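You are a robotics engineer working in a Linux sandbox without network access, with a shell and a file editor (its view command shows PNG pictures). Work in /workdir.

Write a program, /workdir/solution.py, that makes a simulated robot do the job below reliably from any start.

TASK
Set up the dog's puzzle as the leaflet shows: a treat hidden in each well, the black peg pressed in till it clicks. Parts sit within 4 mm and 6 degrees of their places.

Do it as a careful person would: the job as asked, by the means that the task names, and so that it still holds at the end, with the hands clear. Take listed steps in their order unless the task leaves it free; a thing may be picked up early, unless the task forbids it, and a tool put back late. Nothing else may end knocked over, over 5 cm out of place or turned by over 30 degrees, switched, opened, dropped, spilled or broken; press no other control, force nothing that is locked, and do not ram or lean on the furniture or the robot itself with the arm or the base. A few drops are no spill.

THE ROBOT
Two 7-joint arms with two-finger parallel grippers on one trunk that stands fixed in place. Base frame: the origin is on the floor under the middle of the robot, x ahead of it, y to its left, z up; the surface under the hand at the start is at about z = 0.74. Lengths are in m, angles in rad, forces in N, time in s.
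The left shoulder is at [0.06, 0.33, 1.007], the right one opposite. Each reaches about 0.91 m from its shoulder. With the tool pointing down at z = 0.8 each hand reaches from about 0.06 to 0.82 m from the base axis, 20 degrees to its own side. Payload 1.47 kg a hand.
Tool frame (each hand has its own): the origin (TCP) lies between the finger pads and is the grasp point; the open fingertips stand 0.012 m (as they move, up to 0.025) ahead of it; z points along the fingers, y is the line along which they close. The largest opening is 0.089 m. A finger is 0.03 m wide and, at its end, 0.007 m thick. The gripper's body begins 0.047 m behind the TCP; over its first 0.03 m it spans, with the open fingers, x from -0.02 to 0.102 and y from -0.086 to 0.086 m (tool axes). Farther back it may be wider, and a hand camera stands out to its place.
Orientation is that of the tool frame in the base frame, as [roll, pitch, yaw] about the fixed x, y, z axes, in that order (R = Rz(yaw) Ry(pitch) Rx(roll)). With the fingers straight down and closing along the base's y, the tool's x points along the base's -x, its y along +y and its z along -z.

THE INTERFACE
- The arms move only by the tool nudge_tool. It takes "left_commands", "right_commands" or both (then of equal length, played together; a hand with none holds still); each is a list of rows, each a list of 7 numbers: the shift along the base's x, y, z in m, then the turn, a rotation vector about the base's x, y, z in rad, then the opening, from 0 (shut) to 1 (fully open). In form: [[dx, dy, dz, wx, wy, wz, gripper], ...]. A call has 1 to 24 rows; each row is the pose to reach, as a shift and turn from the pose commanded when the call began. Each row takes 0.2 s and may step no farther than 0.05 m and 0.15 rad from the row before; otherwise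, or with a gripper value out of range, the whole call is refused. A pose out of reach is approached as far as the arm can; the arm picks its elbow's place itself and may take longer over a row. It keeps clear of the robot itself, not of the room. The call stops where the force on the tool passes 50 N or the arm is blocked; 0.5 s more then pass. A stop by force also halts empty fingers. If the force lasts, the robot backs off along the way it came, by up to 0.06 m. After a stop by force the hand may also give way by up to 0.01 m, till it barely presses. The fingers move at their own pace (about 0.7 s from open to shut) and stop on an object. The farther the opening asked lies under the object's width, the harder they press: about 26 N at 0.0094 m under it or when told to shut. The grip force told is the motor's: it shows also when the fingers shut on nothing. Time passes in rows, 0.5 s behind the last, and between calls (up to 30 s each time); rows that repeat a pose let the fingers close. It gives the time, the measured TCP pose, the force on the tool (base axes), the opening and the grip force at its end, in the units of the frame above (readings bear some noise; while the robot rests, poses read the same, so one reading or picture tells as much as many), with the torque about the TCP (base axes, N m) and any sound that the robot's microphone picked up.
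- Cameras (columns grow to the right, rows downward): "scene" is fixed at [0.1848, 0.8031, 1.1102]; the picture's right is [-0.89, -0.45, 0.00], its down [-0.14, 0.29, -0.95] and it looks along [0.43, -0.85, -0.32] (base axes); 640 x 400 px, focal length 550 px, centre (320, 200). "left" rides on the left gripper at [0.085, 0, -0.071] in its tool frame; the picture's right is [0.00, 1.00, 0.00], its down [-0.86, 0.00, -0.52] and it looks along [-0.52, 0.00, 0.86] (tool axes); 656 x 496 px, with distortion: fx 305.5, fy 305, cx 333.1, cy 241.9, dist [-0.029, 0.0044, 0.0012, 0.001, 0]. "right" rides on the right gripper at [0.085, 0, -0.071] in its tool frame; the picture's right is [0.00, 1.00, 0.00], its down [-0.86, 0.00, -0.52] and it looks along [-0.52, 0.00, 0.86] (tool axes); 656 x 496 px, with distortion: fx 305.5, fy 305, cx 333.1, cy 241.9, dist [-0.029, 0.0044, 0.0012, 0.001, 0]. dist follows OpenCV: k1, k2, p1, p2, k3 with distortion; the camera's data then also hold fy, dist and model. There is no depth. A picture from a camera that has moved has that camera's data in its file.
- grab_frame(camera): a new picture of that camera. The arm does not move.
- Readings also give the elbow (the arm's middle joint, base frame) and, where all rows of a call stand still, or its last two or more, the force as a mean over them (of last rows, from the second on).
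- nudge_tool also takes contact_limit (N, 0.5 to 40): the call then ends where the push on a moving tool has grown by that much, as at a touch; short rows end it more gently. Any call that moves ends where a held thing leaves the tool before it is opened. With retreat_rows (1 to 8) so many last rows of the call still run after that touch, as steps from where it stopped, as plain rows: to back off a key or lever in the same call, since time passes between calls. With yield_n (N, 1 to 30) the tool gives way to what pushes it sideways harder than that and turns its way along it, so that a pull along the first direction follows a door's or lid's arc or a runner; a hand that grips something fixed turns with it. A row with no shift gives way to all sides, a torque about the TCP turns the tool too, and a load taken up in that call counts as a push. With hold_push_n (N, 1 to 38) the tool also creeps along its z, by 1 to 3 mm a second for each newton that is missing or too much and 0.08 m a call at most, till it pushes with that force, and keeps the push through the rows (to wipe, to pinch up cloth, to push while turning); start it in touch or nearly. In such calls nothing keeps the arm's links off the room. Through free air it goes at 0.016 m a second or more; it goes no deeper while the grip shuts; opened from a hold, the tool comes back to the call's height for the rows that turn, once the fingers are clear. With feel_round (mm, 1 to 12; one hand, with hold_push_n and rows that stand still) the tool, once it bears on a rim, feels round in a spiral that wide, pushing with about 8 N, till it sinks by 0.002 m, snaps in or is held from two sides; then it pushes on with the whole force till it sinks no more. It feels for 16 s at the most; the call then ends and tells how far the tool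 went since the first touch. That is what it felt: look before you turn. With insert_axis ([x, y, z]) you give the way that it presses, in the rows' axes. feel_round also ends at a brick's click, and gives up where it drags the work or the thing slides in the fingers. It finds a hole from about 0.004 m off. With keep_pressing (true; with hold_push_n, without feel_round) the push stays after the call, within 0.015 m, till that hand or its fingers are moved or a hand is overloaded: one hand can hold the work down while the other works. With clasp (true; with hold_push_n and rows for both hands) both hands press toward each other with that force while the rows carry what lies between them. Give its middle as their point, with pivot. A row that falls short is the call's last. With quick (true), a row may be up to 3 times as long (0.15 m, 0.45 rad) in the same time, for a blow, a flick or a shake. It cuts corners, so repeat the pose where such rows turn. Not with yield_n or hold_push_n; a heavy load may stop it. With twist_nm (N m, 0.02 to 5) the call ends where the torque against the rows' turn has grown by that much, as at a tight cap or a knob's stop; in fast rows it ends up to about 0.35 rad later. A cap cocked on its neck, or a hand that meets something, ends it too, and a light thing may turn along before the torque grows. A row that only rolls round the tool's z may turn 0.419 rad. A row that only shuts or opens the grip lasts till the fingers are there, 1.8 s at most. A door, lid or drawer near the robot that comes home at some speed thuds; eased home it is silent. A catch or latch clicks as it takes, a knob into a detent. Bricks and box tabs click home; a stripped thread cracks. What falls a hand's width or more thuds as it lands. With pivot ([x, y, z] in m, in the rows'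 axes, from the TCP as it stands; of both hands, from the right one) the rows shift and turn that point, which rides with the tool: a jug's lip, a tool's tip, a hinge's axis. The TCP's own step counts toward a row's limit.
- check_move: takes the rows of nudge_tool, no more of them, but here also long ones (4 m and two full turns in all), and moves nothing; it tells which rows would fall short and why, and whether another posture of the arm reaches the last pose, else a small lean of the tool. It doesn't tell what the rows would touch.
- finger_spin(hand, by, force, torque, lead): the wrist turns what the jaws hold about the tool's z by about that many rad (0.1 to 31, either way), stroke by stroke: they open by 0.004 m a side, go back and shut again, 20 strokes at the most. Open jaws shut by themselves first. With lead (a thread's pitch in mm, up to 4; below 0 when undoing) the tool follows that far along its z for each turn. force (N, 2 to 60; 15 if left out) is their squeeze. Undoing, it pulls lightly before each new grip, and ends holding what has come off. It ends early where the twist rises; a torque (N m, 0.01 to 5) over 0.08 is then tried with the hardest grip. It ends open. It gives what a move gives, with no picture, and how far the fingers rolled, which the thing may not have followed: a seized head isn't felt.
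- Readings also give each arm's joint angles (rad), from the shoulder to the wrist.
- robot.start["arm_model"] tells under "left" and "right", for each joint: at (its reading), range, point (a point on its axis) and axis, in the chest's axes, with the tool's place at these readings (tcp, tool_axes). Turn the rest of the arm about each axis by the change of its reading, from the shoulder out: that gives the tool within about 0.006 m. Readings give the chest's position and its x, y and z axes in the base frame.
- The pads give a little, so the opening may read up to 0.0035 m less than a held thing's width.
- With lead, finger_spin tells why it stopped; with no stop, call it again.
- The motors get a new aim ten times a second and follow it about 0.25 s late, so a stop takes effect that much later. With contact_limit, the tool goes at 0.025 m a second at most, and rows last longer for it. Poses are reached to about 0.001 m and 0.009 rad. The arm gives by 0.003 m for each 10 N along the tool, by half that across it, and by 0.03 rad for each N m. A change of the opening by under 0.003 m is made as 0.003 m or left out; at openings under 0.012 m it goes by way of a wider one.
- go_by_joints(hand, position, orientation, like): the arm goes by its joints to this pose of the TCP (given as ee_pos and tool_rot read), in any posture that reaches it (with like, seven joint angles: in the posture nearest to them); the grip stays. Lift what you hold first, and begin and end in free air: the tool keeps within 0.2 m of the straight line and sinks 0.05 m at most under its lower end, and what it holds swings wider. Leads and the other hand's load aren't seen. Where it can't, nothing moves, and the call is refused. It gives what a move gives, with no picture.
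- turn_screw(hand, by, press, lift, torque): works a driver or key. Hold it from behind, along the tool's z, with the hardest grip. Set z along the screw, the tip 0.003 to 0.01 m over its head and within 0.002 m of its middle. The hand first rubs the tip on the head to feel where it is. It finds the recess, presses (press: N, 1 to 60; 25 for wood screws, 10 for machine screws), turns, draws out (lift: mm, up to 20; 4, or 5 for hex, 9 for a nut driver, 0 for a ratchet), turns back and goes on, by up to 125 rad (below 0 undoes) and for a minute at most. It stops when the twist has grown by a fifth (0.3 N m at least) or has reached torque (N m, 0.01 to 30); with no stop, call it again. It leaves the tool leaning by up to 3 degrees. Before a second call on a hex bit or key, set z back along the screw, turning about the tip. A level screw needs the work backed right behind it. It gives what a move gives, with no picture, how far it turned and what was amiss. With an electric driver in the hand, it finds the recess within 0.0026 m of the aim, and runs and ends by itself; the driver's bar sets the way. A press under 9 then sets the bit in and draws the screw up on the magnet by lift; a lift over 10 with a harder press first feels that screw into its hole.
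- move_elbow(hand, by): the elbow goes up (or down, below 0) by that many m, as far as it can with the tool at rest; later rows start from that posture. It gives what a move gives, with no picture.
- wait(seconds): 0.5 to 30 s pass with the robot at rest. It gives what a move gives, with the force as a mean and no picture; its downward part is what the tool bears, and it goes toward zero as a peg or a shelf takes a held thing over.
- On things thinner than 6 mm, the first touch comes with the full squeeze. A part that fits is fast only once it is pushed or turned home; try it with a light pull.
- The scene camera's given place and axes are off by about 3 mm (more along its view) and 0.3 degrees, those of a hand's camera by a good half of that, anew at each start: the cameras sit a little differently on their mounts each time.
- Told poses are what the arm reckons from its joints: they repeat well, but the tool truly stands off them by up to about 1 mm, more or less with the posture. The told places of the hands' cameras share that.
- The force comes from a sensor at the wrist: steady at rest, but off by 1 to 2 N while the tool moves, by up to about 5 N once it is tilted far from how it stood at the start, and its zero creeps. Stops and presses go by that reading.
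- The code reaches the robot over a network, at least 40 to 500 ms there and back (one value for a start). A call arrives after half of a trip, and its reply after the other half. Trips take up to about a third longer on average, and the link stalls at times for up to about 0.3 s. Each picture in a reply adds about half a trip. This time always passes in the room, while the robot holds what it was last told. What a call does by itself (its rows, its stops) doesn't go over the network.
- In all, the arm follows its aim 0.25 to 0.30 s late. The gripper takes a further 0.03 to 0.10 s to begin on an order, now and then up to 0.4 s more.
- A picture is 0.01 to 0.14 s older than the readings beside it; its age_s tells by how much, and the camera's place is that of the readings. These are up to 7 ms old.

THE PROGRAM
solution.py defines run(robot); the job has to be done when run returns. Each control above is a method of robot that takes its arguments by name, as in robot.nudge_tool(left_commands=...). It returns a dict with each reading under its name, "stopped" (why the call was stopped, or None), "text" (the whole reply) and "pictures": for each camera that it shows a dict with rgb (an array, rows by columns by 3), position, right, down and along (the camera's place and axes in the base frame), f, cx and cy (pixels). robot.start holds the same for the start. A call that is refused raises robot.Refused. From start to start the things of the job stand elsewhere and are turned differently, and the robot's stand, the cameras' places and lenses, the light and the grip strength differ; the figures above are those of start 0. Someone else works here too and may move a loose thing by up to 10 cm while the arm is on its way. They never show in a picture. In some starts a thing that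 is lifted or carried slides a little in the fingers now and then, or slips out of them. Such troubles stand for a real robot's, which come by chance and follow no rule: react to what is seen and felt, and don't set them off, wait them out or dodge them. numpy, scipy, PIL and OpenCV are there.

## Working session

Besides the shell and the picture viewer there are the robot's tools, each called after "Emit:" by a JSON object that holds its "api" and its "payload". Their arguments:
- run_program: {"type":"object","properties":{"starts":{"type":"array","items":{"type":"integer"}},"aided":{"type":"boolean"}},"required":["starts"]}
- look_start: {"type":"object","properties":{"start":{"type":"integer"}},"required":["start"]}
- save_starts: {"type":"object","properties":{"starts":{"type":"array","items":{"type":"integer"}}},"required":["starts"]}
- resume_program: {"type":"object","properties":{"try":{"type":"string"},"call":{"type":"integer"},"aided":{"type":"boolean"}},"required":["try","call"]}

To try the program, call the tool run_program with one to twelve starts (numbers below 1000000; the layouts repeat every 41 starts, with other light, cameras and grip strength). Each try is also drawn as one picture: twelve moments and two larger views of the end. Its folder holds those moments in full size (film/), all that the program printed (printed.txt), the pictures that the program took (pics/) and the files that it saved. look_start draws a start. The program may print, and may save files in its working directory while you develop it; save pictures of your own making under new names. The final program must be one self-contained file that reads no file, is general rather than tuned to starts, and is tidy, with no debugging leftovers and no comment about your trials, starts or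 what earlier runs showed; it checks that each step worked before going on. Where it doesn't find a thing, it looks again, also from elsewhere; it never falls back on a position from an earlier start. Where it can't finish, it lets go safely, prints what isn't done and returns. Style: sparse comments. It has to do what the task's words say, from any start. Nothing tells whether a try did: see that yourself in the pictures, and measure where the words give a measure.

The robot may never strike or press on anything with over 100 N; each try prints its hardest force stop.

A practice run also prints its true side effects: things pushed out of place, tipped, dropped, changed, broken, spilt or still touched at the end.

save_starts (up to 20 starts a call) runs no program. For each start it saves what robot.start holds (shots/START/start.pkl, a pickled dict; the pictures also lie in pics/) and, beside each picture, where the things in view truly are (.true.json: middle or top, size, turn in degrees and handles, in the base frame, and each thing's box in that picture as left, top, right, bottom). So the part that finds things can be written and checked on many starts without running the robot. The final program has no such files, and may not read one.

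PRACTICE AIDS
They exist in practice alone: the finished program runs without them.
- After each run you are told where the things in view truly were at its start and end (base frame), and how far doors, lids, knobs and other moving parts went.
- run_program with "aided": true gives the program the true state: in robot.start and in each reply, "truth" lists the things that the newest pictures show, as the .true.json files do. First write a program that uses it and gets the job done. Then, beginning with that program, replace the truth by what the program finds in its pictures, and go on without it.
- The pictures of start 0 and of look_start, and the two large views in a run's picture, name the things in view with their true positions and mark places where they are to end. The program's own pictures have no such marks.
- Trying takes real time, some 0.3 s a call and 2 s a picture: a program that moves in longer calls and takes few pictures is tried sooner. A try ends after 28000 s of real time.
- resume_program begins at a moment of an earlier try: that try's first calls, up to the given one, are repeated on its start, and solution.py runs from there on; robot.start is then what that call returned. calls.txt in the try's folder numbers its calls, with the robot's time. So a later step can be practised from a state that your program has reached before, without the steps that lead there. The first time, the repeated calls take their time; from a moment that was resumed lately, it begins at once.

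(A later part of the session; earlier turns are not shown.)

```bash
cd /workdir; sed -n 520,1000p solution.py
```

```text
    body = body[np.any([Delaunay(piece).find_simplex(body) >= 0 for piece in thing.pieces], 0)]
    found = []
    for turn in Rotation.random(800, np.random.default_rng(0)).as_rotvec():
        T = frame(w=turn) @ frame(-body.mean(0))
        filled = shown[places[:, None] + np.round(apply(T, body) / 0.003).astype(int) @ (61 * 61, 61, 1)].mean(1)
        found.append((filled.max(), frame(near + cells[places[filled.argmax()]]) @ T))
    poses, found = [], [T for _, T in sorted(found, key=lambda pair: -pair[0])[:120]]
    for T in sorted(found, key=lambda T: -overlap(thing, T, views)):
        if len(poses) < 6 and all(T[:3, 2] @ other[:3, 2] < 0.94 for other in poses):
            poses.append(T)
    return poses + [T @ frame(w=UP * PI / 2) for T in poses if thing.kind == "slider"]


def best_fit(thing, starts, views, spread, reaches):
    """The best of the fits that don't sink into the table, as (score, pose)."""
    best = (0.0, starts[0])
    for start in starts:
        T, share = fit(thing, start, views, spread, reaches)
        if share > max(best[0], 0.2) and apply(T, thing.points)[:, 2].min() > TABLE_Z - 0.005:
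            best = max(best, (share * overlap(thing, T, views), T), key=lambda pair: pair[0])
    return best


def squares(view, T, span):
    """How well an even, sharp-edged square like a treat's top shows at each mm of a plane: scores, yaws, places."""
    x, y = np.mgrid[-span[0] - 12:span[0] + 13, -span[1] - 12:span[1] + 13]
    places = MM * np.stack([x, y, 0 * x], -1)
    image = np.log(view.sample(view.rgb, view.project(apply(T, places))) + 0.04)
    u, v = np.mgrid[-12:13, -12:13]
    yaws, sides = np.arange(60) * PI / 30, []
    for yaw in yaws:
        out, along = u * np.cos(yaw) + v * np.sin(yaw), v * np.cos(yaw) - u * np.sin(yaw)
        inner, outer = (np.maximum(1 - abs(out - d), 0) * (abs(along) < 5.5) for d in (7, 9.8))
        sides.append(norm(cv2.filter2D(image, -1, inner / inner.sum() - outer / outer.sum())))
    weakest = np.array(sides).reshape(4, 15, *x.shape).min(0)
    mean, power = (cv2.blur(image ** n, (11, 11)) for n in (1, 2))
    scores = weakest.max(0) - np.sqrt(np.maximum(power - mean ** 2, 0).sum(-1))
    return [result[12:-12, 12:-12] for result in (scores, yaws[weakest.argmax(0)], places)]


def on_table(p):
    return 0.2 < p[0] < 1.03 and -0.68 < p[1] < 0.6


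# ---------------------------------------------------------------- room to move

GRIPPER_BODY = np.vstack([grid((-24, 24), (-50, 50), (-45, -45), (3, 5, 1)),
                          grid((-55, -55), (-25, 25), (-116, -72), (1, 3, 3)),
                          grid((72, 108), (-20, 20), (-95, -57), (3, 3, 2)),
                          lathe((40, -135), (45, -190), (50, -240), sides=10)])


def hand_points(opening):
    """Points on the fingers' ends, and on the bulk of the hand behind them."""
    w, t = opening / 2 / MM, fingertip(opening) / MM
    tips = np.vstack([grid((-15, 15), (w, w + 7), (t, t), (7, 3, 1)),
                      grid((-15, 15), (w, w + 7), (t - 30, t - 5), (2, 2, 6)),
                      grid((-10, 10), (w + 14, w + 14), (t - 35, t - 7), (3, 1, 4))])
    links = np.vstack([grid((-15, 15), (w + 18, w + 18), (t - 43, t - 43), (2, 1, 1)),
                       grid((-7, 7), (w + 42, w + 42), (t - 58, t - 58), (2, 1, 1))])
    return np.vstack([tips, tips * (1, -1, 1)]), np.vstack([links, links * (1, -1, 1), GRIPPER_BODY])


class Heights:
    """Height maps of everything on the table: true to size, and with a safety margin."""
    CELL, ORIGIN, SIZE = 0.0015, np.array([-0.3, -0.95]), (1000, 1270)

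    def __init__(self, things):
        self.fine = np.full(self.SIZE, TABLE_Z, np.float32)
        pieces, self.to_leaflet = [], frame((-9, 0, 0))
        for thing in things:
            if thing.kind == "leaflet":
                self.to_leaflet = inverse(thing.T)
                pieces += [apply(thing.T, box((0.5 * s - 8, 190), (-216, 216), (0, 0.87 * s + 9)))
                           for s in range(0, 301, 10)]
            else:
                pieces += thing.solid()
        pieces += [box((1070, 1300), (-1000, 1000), (0, 3000)), box((-300, 1300), (-1000, -720), (0, 3000))]
        for piece in sorted(pieces, key=lambda P: P[:, 2].max()):
            corners = np.round((piece[:, 1::-1] - self.ORIGIN[::-1]) / self.CELL * 8).astype(np.int32)
            cv2.fillConvexPoly(self.fine, cv2.convexHull(corners), float(piece[:, 2].max()), cv2.LINE_8, 3)
        self.wide = cv2.dilate(self.fine, cv2.getStructuringElement(cv2.MORPH_ELLIPSE, (15, 15)))

    def under(self, P, wide=False):
        i = np.clip(np.round((P[..., :2] - self.ORIGIN) / self.CELL).astype(int), 0, np.array(self.SIZE) - 1)
        return (self.wide if wide else self.fine)[i[..., 0], i[..., 1]]

    def gap(self, P, wide=False):
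        return (P[..., 2] - self.under(P, wide)).min(-1)

    def berth(self, P):
        """How far the points keep from the leaflet, which a light touch would topple."""
        x, y, z = np.moveaxis(apply(self.to_leaflet, P), -1, 0)
        return norm(np.maximum(np.stack([0.5 * z - 0.87 * x, abs(y) - 0.21, z - 0.261], -1), 0)).min(-1)


def line(a, b, count):
    """Poses from just after a up to b, for whole batches: (n, count, 6)."""
    a, b = np.broadcast_arrays(np.atleast_2d(a), np.atleast_2d(b))
    return a[:, None] + (b - a)[:, None] * (np.arange(1, count + 1) / count)[:, None]


CROSSING = range(2, 20)     # a path's poses between its rise and its descent


def raised(pose, by):
    return pose + np.multiply.outer(by, (0, 0, 1, 0, 0, 0))


# ---------------------------------------------------------------- one arm

class Arm:
    def __init__(self, robot, side):
        self.robot, self.side = robot, side
        model, chest = robot.start["arm_model"][side], np.array(robot.start["chest position"])
        self.zero, self.range = np.array(model["at"]), np.array(model["range"])
        self.points, self.tcp = np.array(model["point"]) + chest, np.array(model["tcp"]) + chest
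        self.axes = np.array(model["axis"]) / norm(np.array(model["axis"]))[:, None]
        self.tool_axes = np.array(model["tool_axes"]).T
        self.skew = np.cross(np.eye(3), self.axes[:, None])
        self.shoulder = self.points[0]
        self.mount, self.grey, self.other = np.zeros(6), None, None
        self.widest = robot.start[side + "_opening"]
        self.width = self.widest
        self.read(robot.start)
        self.aim, self.parked_q = self.tool, self.q
        self.load, self.held = None, None

    def read(self, reply):
        self.reply = reply
        self.tool = frame(reply[self.side + "_ee_pos"])
        self.tool[:3, :3] = Rotation.from_euler("xyz", reply[self.side + "_tool_rot"]).as_matrix()
        self.q = np.array(reply[self.side + "_joint angles"])
        self.opening = reply[self.side + "_opening"]
        usual = heading(self.tool[:3, 3] - self.shoulder) + self.q[6] * np.sign(self.axes[6, 2])
        yaw = usual + wrap(heading(self.tool[:3, 1]) + PI / 2 - usual)
        self.pose = np.r_[self.tool[:3, 3], yaw, np.arctan2(self.tool[2, 0], -self.tool[2, 2]),
                          -np.arcsin(self.tool[2, 1])]

    def unwound(self, poses):
        """The same poses, with the yaw at which the wrist is least wound up."""
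        poses = np.array(poses, float)
        outward = heading(poses[..., :3] - self.shoulder)
        poses[..., 3] = outward + wrap(poses[..., 3] - outward)
        return poses

    def kinematics(self, q):
        R, t = np.tile(np.eye(3), (len(q), 1, 1)), np.zeros((len(q), 3))
        points, axes = [], []
        for angle, point, axis, K in zip((q - self.zero).T, self.points, self.axes, self.skew):
            points.append(R @ point + t)
            axes.append(R @ axis)
            R = R @ (np.eye(3) + np.sin(angle)[:, None, None] * K + (1 - np.cos(angle))[:, None, None] * (K @ K))
            t = points[-1] - R @ point
        return R @ self.tcp + t, R @ self.tool_axes, np.stack(points, 1), np.stack(axes, 1)

    def solve(self, q, poses, rounds=2, level=0.0):
        """Least joint motion to the poses, as the robot does it; level draws the elbow upright."""
        goal = tool_axes(poses)
        for _ in range(rounds):
            p, R, points, axes = self.kinematics(q)
            miss = np.c_[poses[:, :3] - p, np.cross(R, goal, axis=1).sum(2) / 2]
            J = np.concatenate([np.cross(axes, p[:, None] - points), axes], 2)
            pull = np.zeros_like(q)
            pull[:, 2] = -level * q[:, 2]
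            wanted = (miss - (pull[:, None] @ J)[:, 0])[..., None]
            step = J @ np.linalg.solve(J.transpose(0, 2, 1) @ J + 1e-5 * np.eye(6), wanted)
            q = q + np.clip(pull + step[..., 0], -0.5, 0.5)
        return q

    def skeleton(self, q):
        p, _, points, _ = self.kinematics(q)
        elbow, wrist, flange = points[:, 3], points[:, 4], points[:, 6]
        return np.stack([elbow, (2 * elbow + wrist) / 3, (elbow + 2 * wrist) / 3, wrist,
                         (wrist + flange) / 2, flange, (flange + p) / 2, p], 1)

    def rehearse(self, q, paths, heights, opening, loads):
        """Cost of each path (infinite where it can't be done) and its last joints; loads are points on the tool."""
        q = np.array(np.broadcast_to(q, (len(paths), 7)))
        cost, strain = np.zeros(len(paths)), np.zeros(len(paths))
        tips, bulk = hand_points(opening)
        neighbour = self.other.skeleton(self.other.parked_q[None])[0]

        def margins(q):
            return np.c_[q[:, 5] - 0.2, q[:, 3] - 0.56, 2.98 - q[:, 3],
                         np.minimum(q - self.range[:, 0], self.range[:, 1] - q)[:, [0, 1, 2, 4, 6]] - 0.1]

        least = np.minimum(margins(q) - 0.03, 0)
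        for k in range(paths.shape[1]):
            live = np.flatnonzero(np.isfinite(cost))
            if not len(live):
                break
            poses, before = paths[live, k], q[live]
            q[live] = now = self.solve(before, poses)
            bones, axes = self.skeleton(now), tool_axes(poses).transpose(0, 2, 1)
            fine, coarse, load = (poses[:, None, :3] + points @ axes for points in (tips, bulk, loads[live]))
            room = margins(now)
            ok = ((room > least[live]).all(1) & (norm(bones[:, -1] - poses[:, :3]) < 0.003)
                  & (heights.gap(fine) > 0.0008) & (heights.gap(coarse, True) > 0.008)
                  & (heights.gap(bones[:, :4], True) > 0.08) & (heights.berth(bones[:, :6]) > 0.075)
                  & (norm(bones[:, :, None] - neighbour).min((1, 2)) > 0.2))
            berth = heights.berth(np.concatenate([fine, coarse, load], 1))
            cost[live] += (1 if k in CROSSING else 0.2) * (0.014 / np.maximum(berth, 0.008)) ** 3
            if k in CROSSING:
                ok &= (berth > 0.008) & (heights.gap(load) > 0.005)
            tight = np.maximum(1 - room / (0.3, 0.3, 0.2, 0.3, 0.3, 0.3, 0.3, 0.6), 0).sum(1)
            tight += 0.5 * (heights.gap(fine, True) < 0) + 0.5 * (heights.gap(coarse, True) < 0.02)
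            strain[live] = np.maximum(strain[live], tight)
            cost[live] += np.where(ok, 0.1 * abs(now - before) @ (1, 1, 2, 1, 2, 1, 1), np.inf)
        return cost + strain, q

    def nudge(self, tools, **options):
        turn = self.aim[:3, :3].T
        rows = [[*(T[:3, 3] - self.aim[:3, 3]), *Rotation.from_matrix(T[:3, :3] @ turn).as_rotvec(),
                 self.width / self.widest] for T in tools]
        reply = self.robot.nudge_tool(**{self.side + "_commands": np.array(rows).tolist()}, **options)
        self.read(reply)
        self.other.read(reply)
        slack = inverse(tools[-1]) @ self.tool
        turned = Rotation.from_matrix(slack[:3, :3]).as_rotvec()
        arrived = not reply["stopped"] and norm(slack[:3, 3]) < 0.004 and norm(turned) < 0.03
        self.aim = tools[-1] @ frame(0.3 * slack[:3, 3], 0.3 * turned) if arrived else self.tool
        return arrived

    def follow(self, path, step=0.03, **options):
        """Moves through the poses; tells whether the tool got to the last."""
        path = np.vstack([self.pose, path])
        legs = np.diff(path, axis=0)
        along = np.r_[0, np.cumsum(np.maximum(norm(legs[:, :3]) / step, norm(legs[:, 3:]) / 0.125) + 1e-9)]
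        marks = np.linspace(0, along[-1], int(np.ceil(along[-1])) + 1)[1:]
        tools = [tool_frame(pose) for pose in np.stack([np.interp(marks, along, column) for column in path.T], 1)]
        tools.append(tools[-1])
        chunks = np.array_split(np.array(tools), -(-len(tools) // 24))
        return all(self.nudge(chunk, **options) for chunk in chunks)

    def move(self, path, step=0.03, **options):
        if not self.follow(path, step, **options):
            raise Trouble("the %s hand was held up" % self.side)

    def rise(self, by):
        """Goes straight up, slowly at first."""
        self.follow([raised(self.pose, by)], 0.012)

    def grip(self, width):
        self.width = min(width, self.widest)
        self.nudge([self.aim] * 2)

    def push(self, force, rows, **options):
        """Bears straight down for a while; tells whether that made a sound."""
        self.nudge([self.aim] * rows, hold_push_n=force, insert_axis=[0, 0, -1], **options)
        self.aim = self.tool
        return bool(self.reply.get("heard"))

    def look(self, reply=None):
        picture = (reply or self.robot.grab_frame(camera=self.side))["pictures"][self.side]
        view = View(picture, self.tool, self.opening, self.mount, self.grey)
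        self.grey = view.grey
        return view

    def swing_to(self, pose):
        """Goes by the joints to the pose, with the elbow upright; a wide swing is made only well above the table."""
        outward, sense = heading(pose[:3] - self.shoulder), np.sign(self.axes[0, 2])
        seed = np.array([[sense * outward, 0.2, 0, 1.8, 0, 1.14, sense * (outward - pose[3])]])
        like = self.solve(seed, pose[None], 30, 0.3)[0]
        sound = (abs(like) < (2, 1.9, 0.3, 3, 2, 3, 2.9)).all() and like[5] > 0.3
        if sound and (min(pose[2], self.pose[2]) > TABLE_Z + 0.22 or abs(like - self.q).max() < 1.0):
            angles = Rotation.from_matrix(tool_axes(pose)).as_euler("xyz")
            try:
                self.read(self.robot.go_by_joints(hand=self.side, position=pose[:3].tolist(),
                                                  orientation=angles.tolist(), like=like.tolist()))
                self.aim = self.tool
            except self.robot.Refused:
                pass


# ---------------------------------------------------------------- grasps and places

CARRY = 0.08
# Per kind, in mm: the grip point's height on the thing, its width there, the opening to come with,
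# and the height on the thing that the fingers must stay above.
GRIPS = {"treat": (12.5, 17, 27, 6.5), "slider": (28, 21, 42, 16), "lid": (33, 21, 44, 16), "peg": (45, 23, 38, -99)}
RIM_GRIPS = {"slider": (3.5, 56, 74, -99), "lid": (9.5, 52, 70, -99)}      # for when it lies on its knob
BY_SHAFT, BY_ENDS = (12, 13, 26, -99), (26, 52, 66, -99)                    # for a peg that is hemmed in
GENTLE = 0.0125     # the opening to ask for on a treat, which is brittle
TILTS = (0, 0.18, 0.35, 0.5, 0.62, 0.74, 0.84, 0.93)
ASIDES = MM * np.array([0, -4, 4, -8, 8, -11, 11])


def tipped(thing):
    return thing.kind in RIM_GRIPS and lean(thing.T) > 1.2


def grip_of(thing):
    return MM * np.array(thing.grip or (RIM_GRIPS if tipped(thing) else GRIPS)[thing.kind])


def grip_point(thing, T=None):
    return apply(thing.T if T is None else T, UP * grip_of(thing)[0])


def grasps(thing, heights, yaw=0.0):
    """Tool poses that take the thing by its knob, rim, head or upper half."""
    if thing.kind == "treat":
        square = heading(thing.T[:3, 0]) + np.arange(4) * PI / 2
        poses = deepest(thing, heights, square, TILTS[:4])
        for askew in (0, 0.2, 0.4, 0.6, 0.78):
            if not len(poses):
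                poses = np.vstack([deepest(thing, heights, np.r_[square - askew, square + askew], TILTS[:5], aside)
                                   for aside in ASIDES])
        return poses
    if lean(thing.T) < 0.1:
        yaws = yaw + np.arange(24) * PI / 12
        stretched = [deepest(thing, heights, yaws, [TILTS[-2]], aside) for aside in (-0.002, 0.003)]
        return np.vstack([deepest(thing, heights, yaws, TILTS), *stretched])
    if thing.grip is BY_ENDS:
        yaws = heading(thing.T[:3, 2]) + np.array([-PI, PI]) / 2
        return np.vstack([deepest(thing, heights, yaws, TILTS[:4], aside) for aside in ASIDES])
    poses = []
    for roll in (0,) if thing.kind == "slider" else (0, -0.14, 0.14, -0.26, 0.26):      # about its axis, for reach
        askew = np.arcsin(np.clip(np.tan(roll) / np.tan(lean(thing.T)), -1, 1))
        yaws = heading(thing.T[:3, 2]) + np.array([askew, PI - askew])
        poses.append(deepest(thing, heights, yaws, TILTS + (-0.18, -0.35, -0.5), roll=roll))
    return np.vstack(poses)


def deepest(thing, heights, yaws, tilts, aside=None, roll=0.0):
    """For each yaw and tilt the deepest grasp that there is room for, if any; aside is off the pads' middle."""
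    _, width, opening, floor = grip_of(thing)
    poses = np.array([[(0, 0, 0, yaw, tilt, roll)] * 12 for tilt in tilts for yaw in yaws], float)
    axes, tilt = tool_axes(poses), poses[..., 4]
    inward = np.linspace(0.012, 0.003 if lean(thing.T) > 0.1 else 0.001, 12) + 0 * tilt
    aside = np.clip(-0.02 * tilt, -0.008, 0.008) if aside is None else aside + 0 * tilt
    on_pad = np.stack([aside, 0 * tilt, fingertip(width) - inward], -1)
    poses[..., :3] = grip_point(thing) - (axes @ on_pad[..., None])[..., 0]
    tips, bulk = (poses[..., None, :3] + np.vstack(points) @ axes.swapaxes(-1, -2)
                  for points in zip(hand_points(width), hand_points(opening)))
    own = apply(inverse(thing.T), tips)
    room = ((heights.gap(tips) > 0.002) & (heights.gap(bulk, True) > 0.009)
            & ((own[..., 2] > floor) | (norm(own[..., :2]) > 0.04)).all(-1))
    return poses[np.arange(len(poses)), room.argmax(1)][room.any(1)]


class Place:
    """A pose to set a thing down in, given in the board's frame or else the base's."""

    def __init__(self, T, board=None, period=None, cost=0.0):
        self.T, self.board, self.period, self.cost = T, board, period, cost

    def pose(self):
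        return self.board.T @ self.T if self.board else self.T

    def tools(self, thing, held, near=None):
        """Tool poses that put the thing there, or the one nearest to a yaw; held is its pose in the tool's frame."""
        T, axis = self.pose(), held[:3, 2]
        level = np.array([0, 0, 0, 0, np.arctan2(axis[0], -axis[2]), -np.arcsin(axis[1])])
        if thing.grip is BY_ENDS:
            yaws, tilts, level = np.array([heading(T[:3, 2]) + np.sign(axis[1]) * PI / 2]), 0, np.zeros(6)
        elif lean(T) > 0.1:
            yaws, tilts = heading(T[:3, 2]) + np.array([0, PI]), wrap(level[4] + lean(T) * np.array([-1, 1]))
        elif self.period:
            yaws = heading(T[:3, 0]) - heading(tool_axes(level) @ held[:3, 0]) + np.arange(0, 6.2, self.period)
            tilts = level[4]
        else:
            yaws, tilts = (near or 0) + np.arange(18) * PI / 9, level[4]
        poses = np.tile(level, (len(yaws), 1))
        poses[:, 3], poses[:, 4] = (near or 0) + wrap(yaws - (near or 0)), tilts
        poses[:, :3] = T[:3, 3] - tool_axes(poses) @ held[:3, 3]
        if not self.board:
            poses[:, 2] = TABLE_Z - lowest(thing, held, poses)
        return poses if near is None else poses[abs(poses[:, 3] - near).argmin()]


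def lowest(thing, held, poses):
    """Height of the held thing's lowest point over the TCP."""
    return (tool_axes(poses)[..., 2, :] @ apply(held, thing.points).T).min(-1)


def on_board(at, z):
    return frame(MM * np.array([*at, z]))


# The sliders end a little deeper than their wells' middles, which leaves the peg room.
SLIDER_HOMES = {c: on_board((x, CHANNEL_Y), FLOOR) for c, x in zip(CHANNEL_WELLS, (-110.3, -59.6, -8.8))}
LID_HOMES = {c: on_board(at, FLOOR - 7) for c, at in ROUND_WELLS.items()}
# A treat is let go where the fingers stay clear of the board and of the channel's lips.
TREAT_DROPS = {c: on_board(at, FLOOR + (3 if c in CHANNEL_WELLS else -3)) for c, at in WELLS.items()}
PEG_DROP = on_board(PEG_HOLE, FLOOR - 8)


def cruise(start, ends, height):
    """Paths that rise to the height, cross over and come down to the ends."""
    start, ends = np.broadcast_arrays(np.atleast_2d(start), np.atleast_2d(ends))
    a, b = (raised(pose, np.maximum(height - pose[:, 2], 0)) for pose in (start, ends))
    return np.concatenate([line(start, a, CROSSING.start), line(a, b, len(CROSSING)), line(b, ends, 3)], 1)


def variants(paths, shoulder):
    """Crossings as they are, with less tilt in their middle to spare the wrist, and drawn in towards the shoulder."""
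    eased, drawn = paths.copy(), paths.copy()
    phase = np.linspace(0, PI, len(CROSSING) + 1)[1:]
    eased[:, CROSSING, 4] *= 1 - 0.85 * np.sin(phase) ** 2
    a, b = (paths[:, k - 1, None, :2] for k in (CROSSING.start, CROSSING.stop))
    along = a + (b - a) * np.sin(phase[:, None] / 2) ** 2
    drawn[:, CROSSING, :2] = along + 0.2 * np.sin(phase[:, None]) * (shoulder[:2] - along)
    return np.concatenate([paths, eased, drawn])


# ---------------------------------------------------------------- what is where

SURE = {"treat": 0.4, "slider": 0.45, "lid": 0.5, "peg": 0.3, "block": 0.5}
# How far a thing may shift and turn in the fingers, along and about the tool's axes.
PLAY = {"slider": (0.003, 0.001, 0.003, 0.03, 0.04, 0.03), "lid": (0.003, 0.001, 0.003, 0.03, 0.04, 0.03),
        "peg": (0.0015, 0.0007, 0.0015, 0.02, 0.015, 0.02)}


def new_treat():
    return Thing("treat", "treat", "brown")


def in_channel(pose):
    """Whether a slider at this pose on the board lies in the channel, which then sets its height and turn."""
    x, y, z = pose[:3, 3] / MM
    square = lean(pose) < 0.1 and abs(wrap(heading(pose[:3, 0]), PI)) < 0.2
    return z < FLOOR + 6 and (abs(y - CHANNEL_Y) < 12 if x < 65 else square and abs(y - CHANNEL_Y) < 6)


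class Scene:
    def __init__(self):
        self.board = Thing("board", "board", "timber")
        self.leaflet = Thing("leaflet", "leaflet", "paper")
        self.block = Thing("peg block", "block", "brown")
        self.peg = Thing("peg", "peg", "black")
        self.sliders = {c: Thing(c + " slider", "slider", c) for c in CHANNEL_WELLS}
        self.lids = {c: Thing(c + " lid", "lid", c) for c in ROUND_WELLS}
        self.parts = [*self.sliders.values(), *self.lids.values(), self.peg]
        self.treats, self.dish = [], []
        self.riding = {}        # what lies on the board, with its pose there

    def things(self, *but):
        every = [self.board, self.leaflet, self.block, *self.parts, *self.treats]
        return [thing for thing in every if thing.T is not None and thing not in but]

    def heights(self, *but):
        return Heights(self.things(*but))

    def solids(self, *but):
        return [piece for thing in self.things(*but) for piece in thing.solid()]

    def look(self, arm):
        view = arm.look()
        if self.board.T is not None:
            view.wood = view.mask(self.board.solid())
        return view

    def point(self, at, z):
        return apply(self.board.T, MM * np.array([*at, z]))

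    def over_board(self, p):
        return (abs(apply(inverse(self.board.T), p)[:2]) < BOARD_HALF).all()

    def lookalikes(self, thing):
        """The pieces of other things that have this one's colour."""
        if thing.kind == "lid":
            return [apply(self.board.T, piece) for piece in ring_pieces(ROUND_WELLS[thing.colour])]
        return self.solids(thing, self.leaflet, *self.parts) if thing.kind == "treat" else []

    def isolate(self, thing, view, T):
        """The picture without the things that may hide part of this one or be taken for it."""
        eye, middle = view.T[:3, 3], apply(T, thing.middle)
        pieces = [piece for piece in self.solids(thing, self.board, self.leaflet)
                  if norm(piece.mean(0) - eye) < norm(middle - eye)]
        if self.over_board(middle) and lean(T) < 0.1 and T[2, 3] < TABLE_Z + (FLOOR + 4) * MM:
            pieces += [apply(self.board.T, rail) for rail in RAILS]
        at, seen_from = apply(inverse(self.board.T), [middle, eye])[:, :2]
        beyond = abs(at) > BOARD_HALF
        if beyond.any() and (seen_from * np.sign(at) < BOARD_HALF)[beyond].all():       # seen across the board
            pieces += self.board.solid()
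        return view.without(pieces + self.lookalikes(thing))

    def record(self, thing, T):
        thing.T, thing.missing = T, False
```

```bash
cd /workdir; sed -n 1000,1430p solution.py
```

```text
        thing.T, thing.missing = T, False
        self.riding.pop(thing, None)
        if self.over_board(thing.centre):
            pose = inverse(self.board.T) @ T
            if thing.kind == "slider" and in_channel(pose):
                pose = on_board((pose[0, 3] / MM, CHANNEL_Y), FLOOR)
            self.riding[thing], thing.T = pose, self.board.T @ pose

    def set_board(self, T):
        self.board.T = T
        for thing, pose in self.riding.items():
            thing.T = T @ pose

    def track_board(self, view):
        view = view.without(self.solids(self.board, self.leaflet))
        spread = (0.004, 0.004, 0.0007, 0.001, 0.001, 0.02)
        T = fit(self.board, levelled(self.board.T), [view], spread, (10, 6, 3, 3))[0]
        moved = norm(T[:2, 3] - self.board.T[:2, 3]) > 0.002
        self.board.missing = support(self.board, T, view) < (0.42 if moved else 0.25)
        if not self.board.missing:
            self.set_board(T)
        return not self.board.missing

    def seek_board(self, view):
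        score, T = spot_board(view)
        if score > 0.6:
            self.set_board(T)
        return score > 0.6 and self.track_board(view)

    def check_board(self, view):
        if not self.track_board(view):
            raise Trouble("the board is not where it was")

    def note(self, view, but=None):
        """Records the loose things that the picture shows on the table."""
        table = view.without(self.solids(self.block, *self.parts, *self.treats))
        for thing in self.parts + [self.block]:
            if thing in self.riding or thing is but:
                continue
            for score, T in spot(thing, table)[:1]:
                moved = thing.T is not None and 0.01 < norm(apply(T, thing.middle) - thing.centre) < 0.13
                if score > thing.score or (moved and score > SURE[thing.kind] + 0.15):
                    thing.score, thing.T = score, T
        table = view.without(self.solids(*self.treats))
        for treat in [treat for treat in self.treats if treat is not but and treat not in self.riding]:
            if in_sight(treat, treat.T, table) == 1 and overlap(treat, treat.T, [table]) < 0.1:
                self.treats.remove(treat)
        for score, T in spot(new_treat(), table):
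            same = [treat for treat in self.treats if norm(treat.T[:2, 3] - T[:2, 3]) < 0.018]
            if not same and score > 0.5:
                same = [new_treat()]
                self.treats += same
            if same and score > same[0].score:
                same[0].score, same[0].T = score, T

    def note_stray(self, views):
        """Records a treat on the board, where only its shape and height tell it from the wood."""
        ground, best = Heights([self.board, *self.riding]), (0.1, None)
        others = self.solids(self.board, *self.parts)
        browns = [cv2.blur(view.colour("brown") * ~view.without(others).hidden, (11, 11)) for view in views]
        for level in (FLOOR, 39, 46):
            top = self.board.T @ on_board((0, 0), level + TREAT_HEIGHT)
            scores, yaws, (places, *_) = zip(*(squares(view, top, (152, 97)) for view in views))
            P = apply(top, places)
            scores = np.array(scores) * [v.sample(brown, v.project(P)) > 0.7 for v, brown in zip(views, browns)]
            borne = abs(np.maximum(ground.under(P) - TABLE_Z, FLOOR * MM) - level * MM) < 0.004
            off_wells = norm(places[..., None, :2] - MM * np.array([*WELLS.values()])).min(-1) > 0.014
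            agreed = np.sort(scores, 0)[-2] * borne * off_wells
            i, j = np.unravel_index(agreed.argmax(), agreed.shape)
            if agreed[i, j] > best[0]:
                yaw = yaws[scores[:, i, j].argmax()][i, j]
                best = (agreed[i, j], top @ frame(places[i, j] - TREAT_HEIGHT * MM * UP, UP * yaw))
        if best[1] is not None:
            self.treats.append(new_treat())
            self.record(self.treats[-1], best[1])

    def holds_treat(self, view, colour):
        plane = self.board.T @ on_board(WELLS[colour], WELL_FLOOR + TREAT_HEIGHT)
        scores, _, places = squares(view, plane, (7, 7))
        return scores[norm(places) < 0.0072].max() > 0.19

    def lid_shows(self, view, lid):
        """Whether the lid's colour fills its place and nothing but its ring around that."""
        solid, at = lid.solid(self.board.T @ LID_HOMES[lid.colour]), ROUND_WELLS[lid.colour]
        shown = ~view.without(self.solids(lid, self.board, self.leaflet)).hidden
        inside = view.mask(solid) & shown
        ring, around = (apply(self.board.T, lathe((r, FLOOR), at=at)) for r in (34, 50))
        beside = view.mask([around]) & ~view.mask(solid + [ring], 4) & shown
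        colour = view.colour(lid.colour)
        return colour[inside].sum() - 3 * colour[beside].sum() > 0.6 * inside.sum() > 100

    def sight(self, thing, view):
        """Measures a thing that should show in the picture; tells whether it does."""
        if thing.kind == "treat" and thing in self.riding:
            top = frame(UP * TREAT_HEIGHT * MM)
            scores, yaws, places = squares(view, thing.T @ top, (8, 8))
            k = np.unravel_index(scores.argmax(), scores.shape)
            seen, T = scores[k] > 0.1, thing.T @ frame(places[k], UP * yaws[k])
        else:
            about = frame(thing.centre)
            turn = 0 if thing in self.riding else {"slider": PI / 2, "peg": PI, "treat": PI / 4}.get(thing.kind, 0)
            starts = [about @ frame(w=UP * by) @ inverse(about) @ thing.T for by in {0, turn}]
            views, unmoved = [self.isolate(thing, view, thing.T)], (0, None)
            if thing.kind == "peg":     # its shadow may pass for its outline
                starts = [frame(by * np.cross(UP, T[:3, 2])) @ T for T in starts for by in (0, -0.004, 0.004)]
                unmoved = best_fit(thing, [thing.T], views, FLAT, (4, 3, 3))
            score, T = best_fit(thing, starts, views, FLAT, (12, 8, 5, 3, 3))
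            if unmoved[0] > max(score - 0.08, SURE[thing.kind]):
                score, T = unmoved
            seen = score > SURE[thing.kind]
        if seen:
            self.record(thing, T)
        thing.missing = not seen
        return seen

    def measure(self, thing, near, views):
        """Measures a thing that lies near a point, however it is turned; tells whether it is there."""
        starts = carve(thing, [view.without(self.lookalikes(thing)) for view in views], near)
        middle, reaches = apply(starts[0], thing.middle), (16, 12, 8, 5, 3, 3)
        below = frame((*middle[:2], Heights([self.board]).under(middle)))
        clear = [self.isolate(thing, view, starts[0]) for view in views]
        under_lips = [self.isolate(thing, view, below) for view in views] if thing.kind == "slider" else clear
        score, level = best_fit(thing, [below] + [below @ T for T in resting_poses(thing)], under_lips, LEVEL, reaches)
        better, askew = best_fit(thing, starts + [level], clear, LOOSE, reaches[1:])
        on_bare_table = apply(askew, thing.points)[:, 2].min() < TABLE_Z + 0.002 and score > 0.6
        score, T = (better, askew) if better > score + (0.25 if on_bare_table else 0.08) else (score, level)
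        if thing.kind == "treat":       # a cube, so any face may be its top
            turns = Rotation.create_group("O").as_rotvec()
            T = min((T @ frame(thing.middle, w) @ frame(-thing.middle) for w in turns), key=lean)
        if score > SURE[thing.kind]:
            self.record(thing, T)
            thing.score = 1.0
        return score > SURE[thing.kind]

    def sight_load(self, arm, view):
        """Measures how the held thing sits in the fingers."""
        thing = arm.load
        if thing.kind not in PLAY:
            return
        about = view.tool @ frame(grip_point(thing, arm.held))
        looks, turns, others = thing, [(0, 0, 0)], self.lookalikes(thing)
        if thing.kind == "peg":         # it mirrors the wood's colour, and a knob in shadow is as dark
            looks = Thing("peg", "peg", "dark")
            others = [piece for part in self.sliders.values() if part in self.riding for piece in part.solid()[1:]]
            turns += [(0, by, 0) for by in (-0.65, -0.5, -0.35, 0.35, 0.5, 0.65)]
            turns += [np.cross((0, by, 0), arm.held[:3, 2]) for by in (-0.24, -0.12, 0.12, 0.24)]
        view, rest = view.without(others), inverse(about) @ view.tool @ arm.held
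        fits = [fit(looks, about @ frame(w=turn) @ rest, [view], PLAY[thing.kind], (14, 10, 6, 4, 3, 2), about)
                for turn in turns]
        best = np.argmax([share + 0.2 * (k == 0) for k, (_, share) in enumerate(fits)])
        T, share = fits[best]
        if share > 0.45:
            arm.held = inverse(view.tool) @ T
        thing.T = arm.tool @ arm.held
        if best:
            raise Trouble("the %s has turned in the fingers" % thing.name)

    def offset(self, thing, home):
        """A thing's shift from a pose on the board, in the board's axes."""
        return (inverse(self.board.T @ home) @ thing.T)[:3, 3]


# ---------------------------------------------------------------- getting about

class Mover(Scene):
    def __init__(self, robot):
        super().__init__()
        self.robot = robot
        self.left, self.right = self.arms = Arm(robot, "left"), Arm(robot, "right")
        self.left.other, self.right.other = self.right, self.left
        self.random, self.setbacks = np.random.default_rng(0), 0

    def by_nearness(self, point):
        return sorted(self.arms, key=lambda arm: norm(point - arm.shoulder))

    def route(self, arm, ends, height, heights, opening, q=None, start=None, then=None, loads=None):
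        """Rehearses crossings to the ends and the paths that follow them; returns costs, paths and joints."""
        direct = cruise(arm.pose if start is None else start, ends, height)
        q = np.broadcast_to(arm.q if q is None else q, (len(direct), 7))
        paths = variants(direct, arm.shoulder)
        whole = paths if then is None else np.concatenate([paths, np.concatenate([then] * 3)], 1)
        loads = np.zeros((len(direct), 1, 3)) if loads is None else loads
        cost, q = arm.rehearse(np.concatenate([q] * 3), whole, heights, opening, np.concatenate([loads] * 3))
        best = cost.reshape(3, -1).argmin(0) * len(direct) + np.arange(len(direct))
        # After a setback, other ways than the cheapest get their turn.
        variety = 0.4 * min(max(self.setbacks - 1, 0), 3) * self.random.random(len(best))
        return cost[best] + variety, paths[best], q[best]

    def go(self, arm, ends, extra=0.0):
        """Takes the empty hand to the cheapest of the ends."""
        ends, heights = arm.unwound(ends), self.heights()
        cost, paths, _ = self.route(arm, ends, TABLE_Z + 0.12, heights, arm.width)
        if not np.isfinite(cost).any():
            raise Trouble("the %s hand found no way" % arm.side)
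        berth = heights.berth(ends[:, None, :3] + np.vstack(hand_points(arm.width)) @ tool_axes(ends).swapaxes(1, 2))
        best = (cost + extra + 10 * (berth < 0.03)).argmin()
        arm.move(paths[best], 0.04)
        if abs(arm.q[2]) > 0.45 and berth[best] > 0.08:
            arm.swing_to(arm.pose)

    def park(self, arm):
        aside = np.array([0.36, 0.46 * np.sign(arm.shoulder[1]), 1.0])
        if norm(arm.pose[:3] - aside) > 0.01:
            try:
                self.go(arm, [(*aside, yaw, 0, 0) for yaw in np.linspace(-1.5, 1.5, 7)])
            except Trouble:
                arm.rise(max(aside[2] - arm.pose[2], 0))
                arm.swing_to(np.r_[aside, 0, 0, 0])
            arm.parked_q = arm.q
        if norm(arm.pose[:3] - aside) > 0.01:
            raise Trouble("the %s hand could not get out of the way" % arm.side)

    def view_of(self, arm, point, distance, turn=None, slant=0.0):
        """A picture of the point, about so far slanted from above and so turned from the arm's outward direction."""
        self.park(arm.other)
        outward = heading(np.array(point) - arm.shoulder)
        turns, insistence = np.r_[np.linspace(-2, 2, 9), turn or 0], 0.2 if turn is None else 3
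        ends = np.array([(0, 0, 0, outward + by, tilt, 0) for by in turns for tilt in (-0.25, 0, 0.2, 0.4, 0.6, 0.8)])
        angle = CAMERA_PITCH - 0.13
        sight = tool_axes(ends) @ (-np.sin(angle), 0, np.cos(angle))
        ends[:, :3] = point - distance * sight - tool_axes(ends) @ CAMERA
        blocked = self.heights().gap(point - np.linspace(0.025, 0.1, 16)[:, None] * sight[:, None]) < 0
        arm.width = arm.widest
        astray = insistence * abs(ends[:, 3] - outward - turns[-1])
        self.go(arm, ends, 3 * abs(ends[:, 4] + slant - angle) + 3 * blocked + astray)
        return self.look(arm)

    def approaches(self, arm, thing, heights, shift=None):
        """Grasps, with the cost, path and joints of getting over each and of lifting or shifting from there."""
        poses = arm.unwound(grasps(thing, heights))
        if not len(poses):
            return poses, np.zeros(0), None, None
        overs = raised(poses, 0.05)
        ends = poses if shift is None else poses + np.r_[shift, 0, 0, 0]
        then = np.concatenate([line(overs, poses, 4), line(poses, ends, 1 if shift is None else 8),
                               line(ends, raised(ends, 0.05), 1)], 1)
        cost, paths, joints = self.route(arm, overs, TABLE_Z + 0.11, heights, grip_of(thing)[2], then=then)
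        return poses, cost + abs(poses[:, 4:]) @ (1.5, 6), paths, joints

    def delivery(self, arm, thing, places, starts, heights):
        """The cheapest way on from one of the starts, each (cost, pose, joints, held): cost, index, place and path."""
        steep = 3 * (thing.kind == "peg")       # seen from above, its head hides its shaft
        ways = sorted(((start[0] + place.cost + 1.5 * abs(end[4]) + steep * (end[4] > 0.6), i, place, end)
                       for i, start in enumerate(starts) for place in places
                       for end in arm.unwound(place.tools(thing, start[3])) if -0.75 < end[4] < 1.0),
                      key=lambda way: way[0])
        best = (np.inf, None, None, None)
        for first in range(0, len(ways), 200):
            cost, index, owners, ends = map(np.array, zip(*ways[first:first + 200]))
            if cost[0] + 0.8 >= best[0]:
                break
            _, poses, joints, helds = map(np.array, zip(*(starts[i] for i in index)))
            low = [lowest(thing, held, way).min() for held, way in zip(helds, line(poses, ends, 4))]
            loads = np.array([apply(held, thing.points[::5]) for held in helds])
            more, paths, _ = self.route(arm, ends, TABLE_Z + CARRY - np.array(low), heights,
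                                        grip_of(thing)[1] + 0.006, joints, poses, loads=loads)
            k = (cost + more).argmin()
            if cost[k] + more[k] < best[0]:
                best = (cost[k] + more[k], index[k], owners[k], paths[k])
        return best

    def plan(self, thing, places, arms=None):
        """The best way to bring the thing to one of the places: cost, arm, path to the thing and grasp."""
        heights, best = self.heights(thing), (np.inf, None, None, None)
        for arm in arms or self.by_nearness(thing.centre):
            if best[0] < 3:
                break
            poses, cost, paths, joints = self.approaches(arm, thing, heights)
            usable = np.flatnonzero(np.isfinite(cost))
            starts = [(cost[k], paths[k, -1], joints[k], inverse(tool_frame(poses[k])) @ thing.T) for k in usable]
            total, i, _, _ = self.delivery(arm, thing, places, starts, heights)
            if total < best[0]:
                best = (total, arm, paths[usable[i]], poses[usable[i]])
        return best

    def free_spots(self, thing, arm):
        """Clear places on the table, handiest for the arm first."""
        heights, ring = self.heights(thing), lathe((0, 0), (25, 0), (50, 0), (70, 0), sides=16)
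        spots = np.array([(x, y, TABLE_Z) for x in np.arange(0.3, 0.8, 0.03) for y in np.arange(-0.54, 0.5, 0.03)])
        clear = heights.gap(spots[:, None] + ring, True) > -0.001
        for point in self.dish:
            clear &= norm(spots[:, :2] - point[:2]) > 0.11
        spots = spots[clear]
        handy = norm(spots[:, :2] - arm.shoulder[:2] * (1, 0.8) - (0.47, 0))
        chosen = []
        for spot_at in spots[np.argsort(handy)]:
            if all(norm(spot_at - other) > 0.1 for other in chosen):
                chosen.append(spot_at)
        return chosen[:3]

    def stages(self, thing, place):
        """Places on the table from which the thing can be brought to its place, at the cost of that."""
        was, stages = thing.T, []
        around = np.arange(12) * PI / 6
        # Let go at a slant, a tipped part falls back on its foot; failing that, it is laid where there is room.
        slants = {0.75: 0, 0.95: 0.7, 2.1: 6} if tipped(thing) else {}
        for arm in self.by_nearness(thing.centre):
            for spot_at in self.free_spots(thing, arm):
                for turn in [leaning(yaw, PEG_LEAN) for yaw in around] if thing.kind == "peg" else [np.eye(4)]:
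                    thing.T = frame(spot_at - MM * UP) @ resting(thing, turn)       # a little low, for a margin
                    there_already = norm(thing.T[:3, 3] - was[:3, 3]) < 0.01
                    cost = np.inf if there_already else self.plan(thing, [place], [arm])[0]
                    stages.append(Place(thing.T, cost=cost))
                    stages += [Place(thing.T @ leaning(yaw, by), cost=cost + slants[by])
                               for by in slants for yaw in around]
                thing.T = was
                if thing.kind == "peg" and min(stage.cost for stage in stages) < 5:
                    return stages
        return stages


# ---------------------------------------------------------------- looking round

LOOKOUTS = [(0.45, 0.22), (0.78, 0.22), (0.78, -0.3), (0.45, -0.35), (0.55, -0.05), (0.4, 0.42), (0.6, -0.52)]


class Seeker(Mover):
    def __init__(self, robot):
        super().__init__(robot)
        self.filled = set()
        self.views = [arm.look(robot.start) for arm in self.arms]
        self.overview = View(robot.start["pictures"]["scene"])
        spot_leaflet(self.leaflet, self.views, self.overview)
        self.board.T = max(map(spot_board, self.views), key=lambda pair: pair[0])[1]

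    def lookouts(self, first=()):
        for point, distance in [*first, *(((x, y, TABLE_Z), 0.36) for x, y in LOOKOUTS)]:
            try:
                yield self.view_of(self.by_nearness(np.array(point))[0], point, distance)
            except Trouble:
                continue

    def handiest(self, point):
        """The arm that is at work near the point, or else the nearer one."""
        busy = [arm for arm in self.arms if norm(point - arm.pose[:3]) < 0.2 and self.setbacks < 2]
        return (busy + self.by_nearness(point))[0]

    def survey(self):
        views = list(self.views)
        for arm in self.arms:
            self.park(arm)
        self.find_board()
        for arm in (self.right, self.left):
            self.calibrate(arm)
        for view, arm in zip(views, self.arms):
            view.remount(arm.mount)
            self.note(view)
        for view in self.lookouts():
            views.append(view)
            self.note(view)
            sure = all(thing.score > SURE[thing.kind] + 0.1 for thing in self.parts + [self.block])
            if sure and len(self.treats) >= len(WELLS) and self.leaflet.T is not None:
                break
        spot_leaflet(self.leaflet, views, self.overview)
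        self.dish = [treat.centre for treat in self.treats]

    def find_board(self):
        if not any(map(self.seek_board, self.lookouts([] if self.board.T is None else [(self.board.centre, 0.33)]))):
            raise Trouble("the board was not found")

    def calibrate(self, arm):
        views = [self.view_of(arm, self.point((0, 0), FLOOR), 0.23, turn, slant)
                 for turn, slant in ((-1.5, 0), (0, 0.6), (0, 0), (1.5, 0))]
        mount, match = calibrate(self.board, views)
        if match < 0.55:
            raise Trouble("the board could not be measured")
        arm.mount = mount
        self.check_board(views[2])

    def locate(self, thing):
        """Finds a thing that has been moved or has fallen, however it lies."""
        first = [] if thing.T is None else [(np.r_[thing.centre[:2], TABLE_Z + 0.02], d) for d in (0.24, 0.36)]
        self.riding.pop(thing, None)
        thing.T = None
        for view in self.lookouts(first):
            clear = view.without(self.solids(self.board) + self.lookalikes(thing))
            points = [there[:3, 3] for level in (0, FLOOR) for there, _ in glimpses(thing, clear, level, 0.008)
                      if self.over_board(there[:3, 3]) == bool(level)]
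            if thing.kind == "lid" and self.lid_shows(view, thing):
                points.append(self.point(ROUND_WELLS[thing.colour], FLOOR))
            for point in sorted(points, key=lambda p: norm(p - view.T[:3, 3]))[:3]:
                if self.examine(thing, point + 0.012 * UP):
                    return
        raise Trouble("the %s was not found" % thing.name)

    def examine(self, thing, point):
        """Measures a thing from above and from two sides; tells whether it is there."""
        arm = self.handiest(point)
        views = [self.view_of(arm, point, 0.2, *way) for way in ((-1.3, 0.65), (0, 0), (1.3, 0.65))]
        return self.measure(thing, point, views)

    def check_well(self, colour):
        point = self.point(WELLS[colour], FLOOR)
        view = self.view_of(self.handiest(point), point, 0.17)
        self.check_board(view)
        if self.holds_treat(view, colour):
            self.filled.add(colour)
        return colour in self.filled

    def check_slider(self, arm, slider):
        view = self.view_of(arm, slider.centre, 0.16)
        self.check_board(view)
        if not self.sight(slider, view):
            raise Trouble("the %s does not show in the channel" % slider.name)

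    def unaccounted(self):
        return len(self.treats) + len(self.filled) < len(WELLS)

    def empty_wells(self, p, within):
        away = {c: norm(self.point(at, FLOOR)[:2] - p[:2]) for c, at in WELLS.items() if c not in self.filled}
        return [colour for colour in sorted(away, key=away.get) if away[colour] < within]

    def count_treats(self):
        """Looks for the treats that are not accounted for: in the wells, on the board and on the table."""
        lost = [treat for treat in self.treats if treat.missing]
        let_go = [treat for treat in lost if treat in self.riding]
        for treat in lost:
            self.treats.remove(treat)
            self.riding.pop(treat, None)
        for treat in lost:
            for colour in self.empty_wells(treat.centre, 0.15):
                if self.unaccounted():
                    self.check_well(colour)
        if not self.unaccounted():
            return
        spots = [np.r_[treat.centre[:2], TABLE_Z + 0.03] for treat in lost]
        spots += [self.point(at, FLOOR) for at in ((-85, -45), (-85, 55), (85, 55), (85, -45))]
        views = []
        for view in self.lookouts([(point, 0.24) for point in spots]):
            views.append(view)
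            self.note(view)
```

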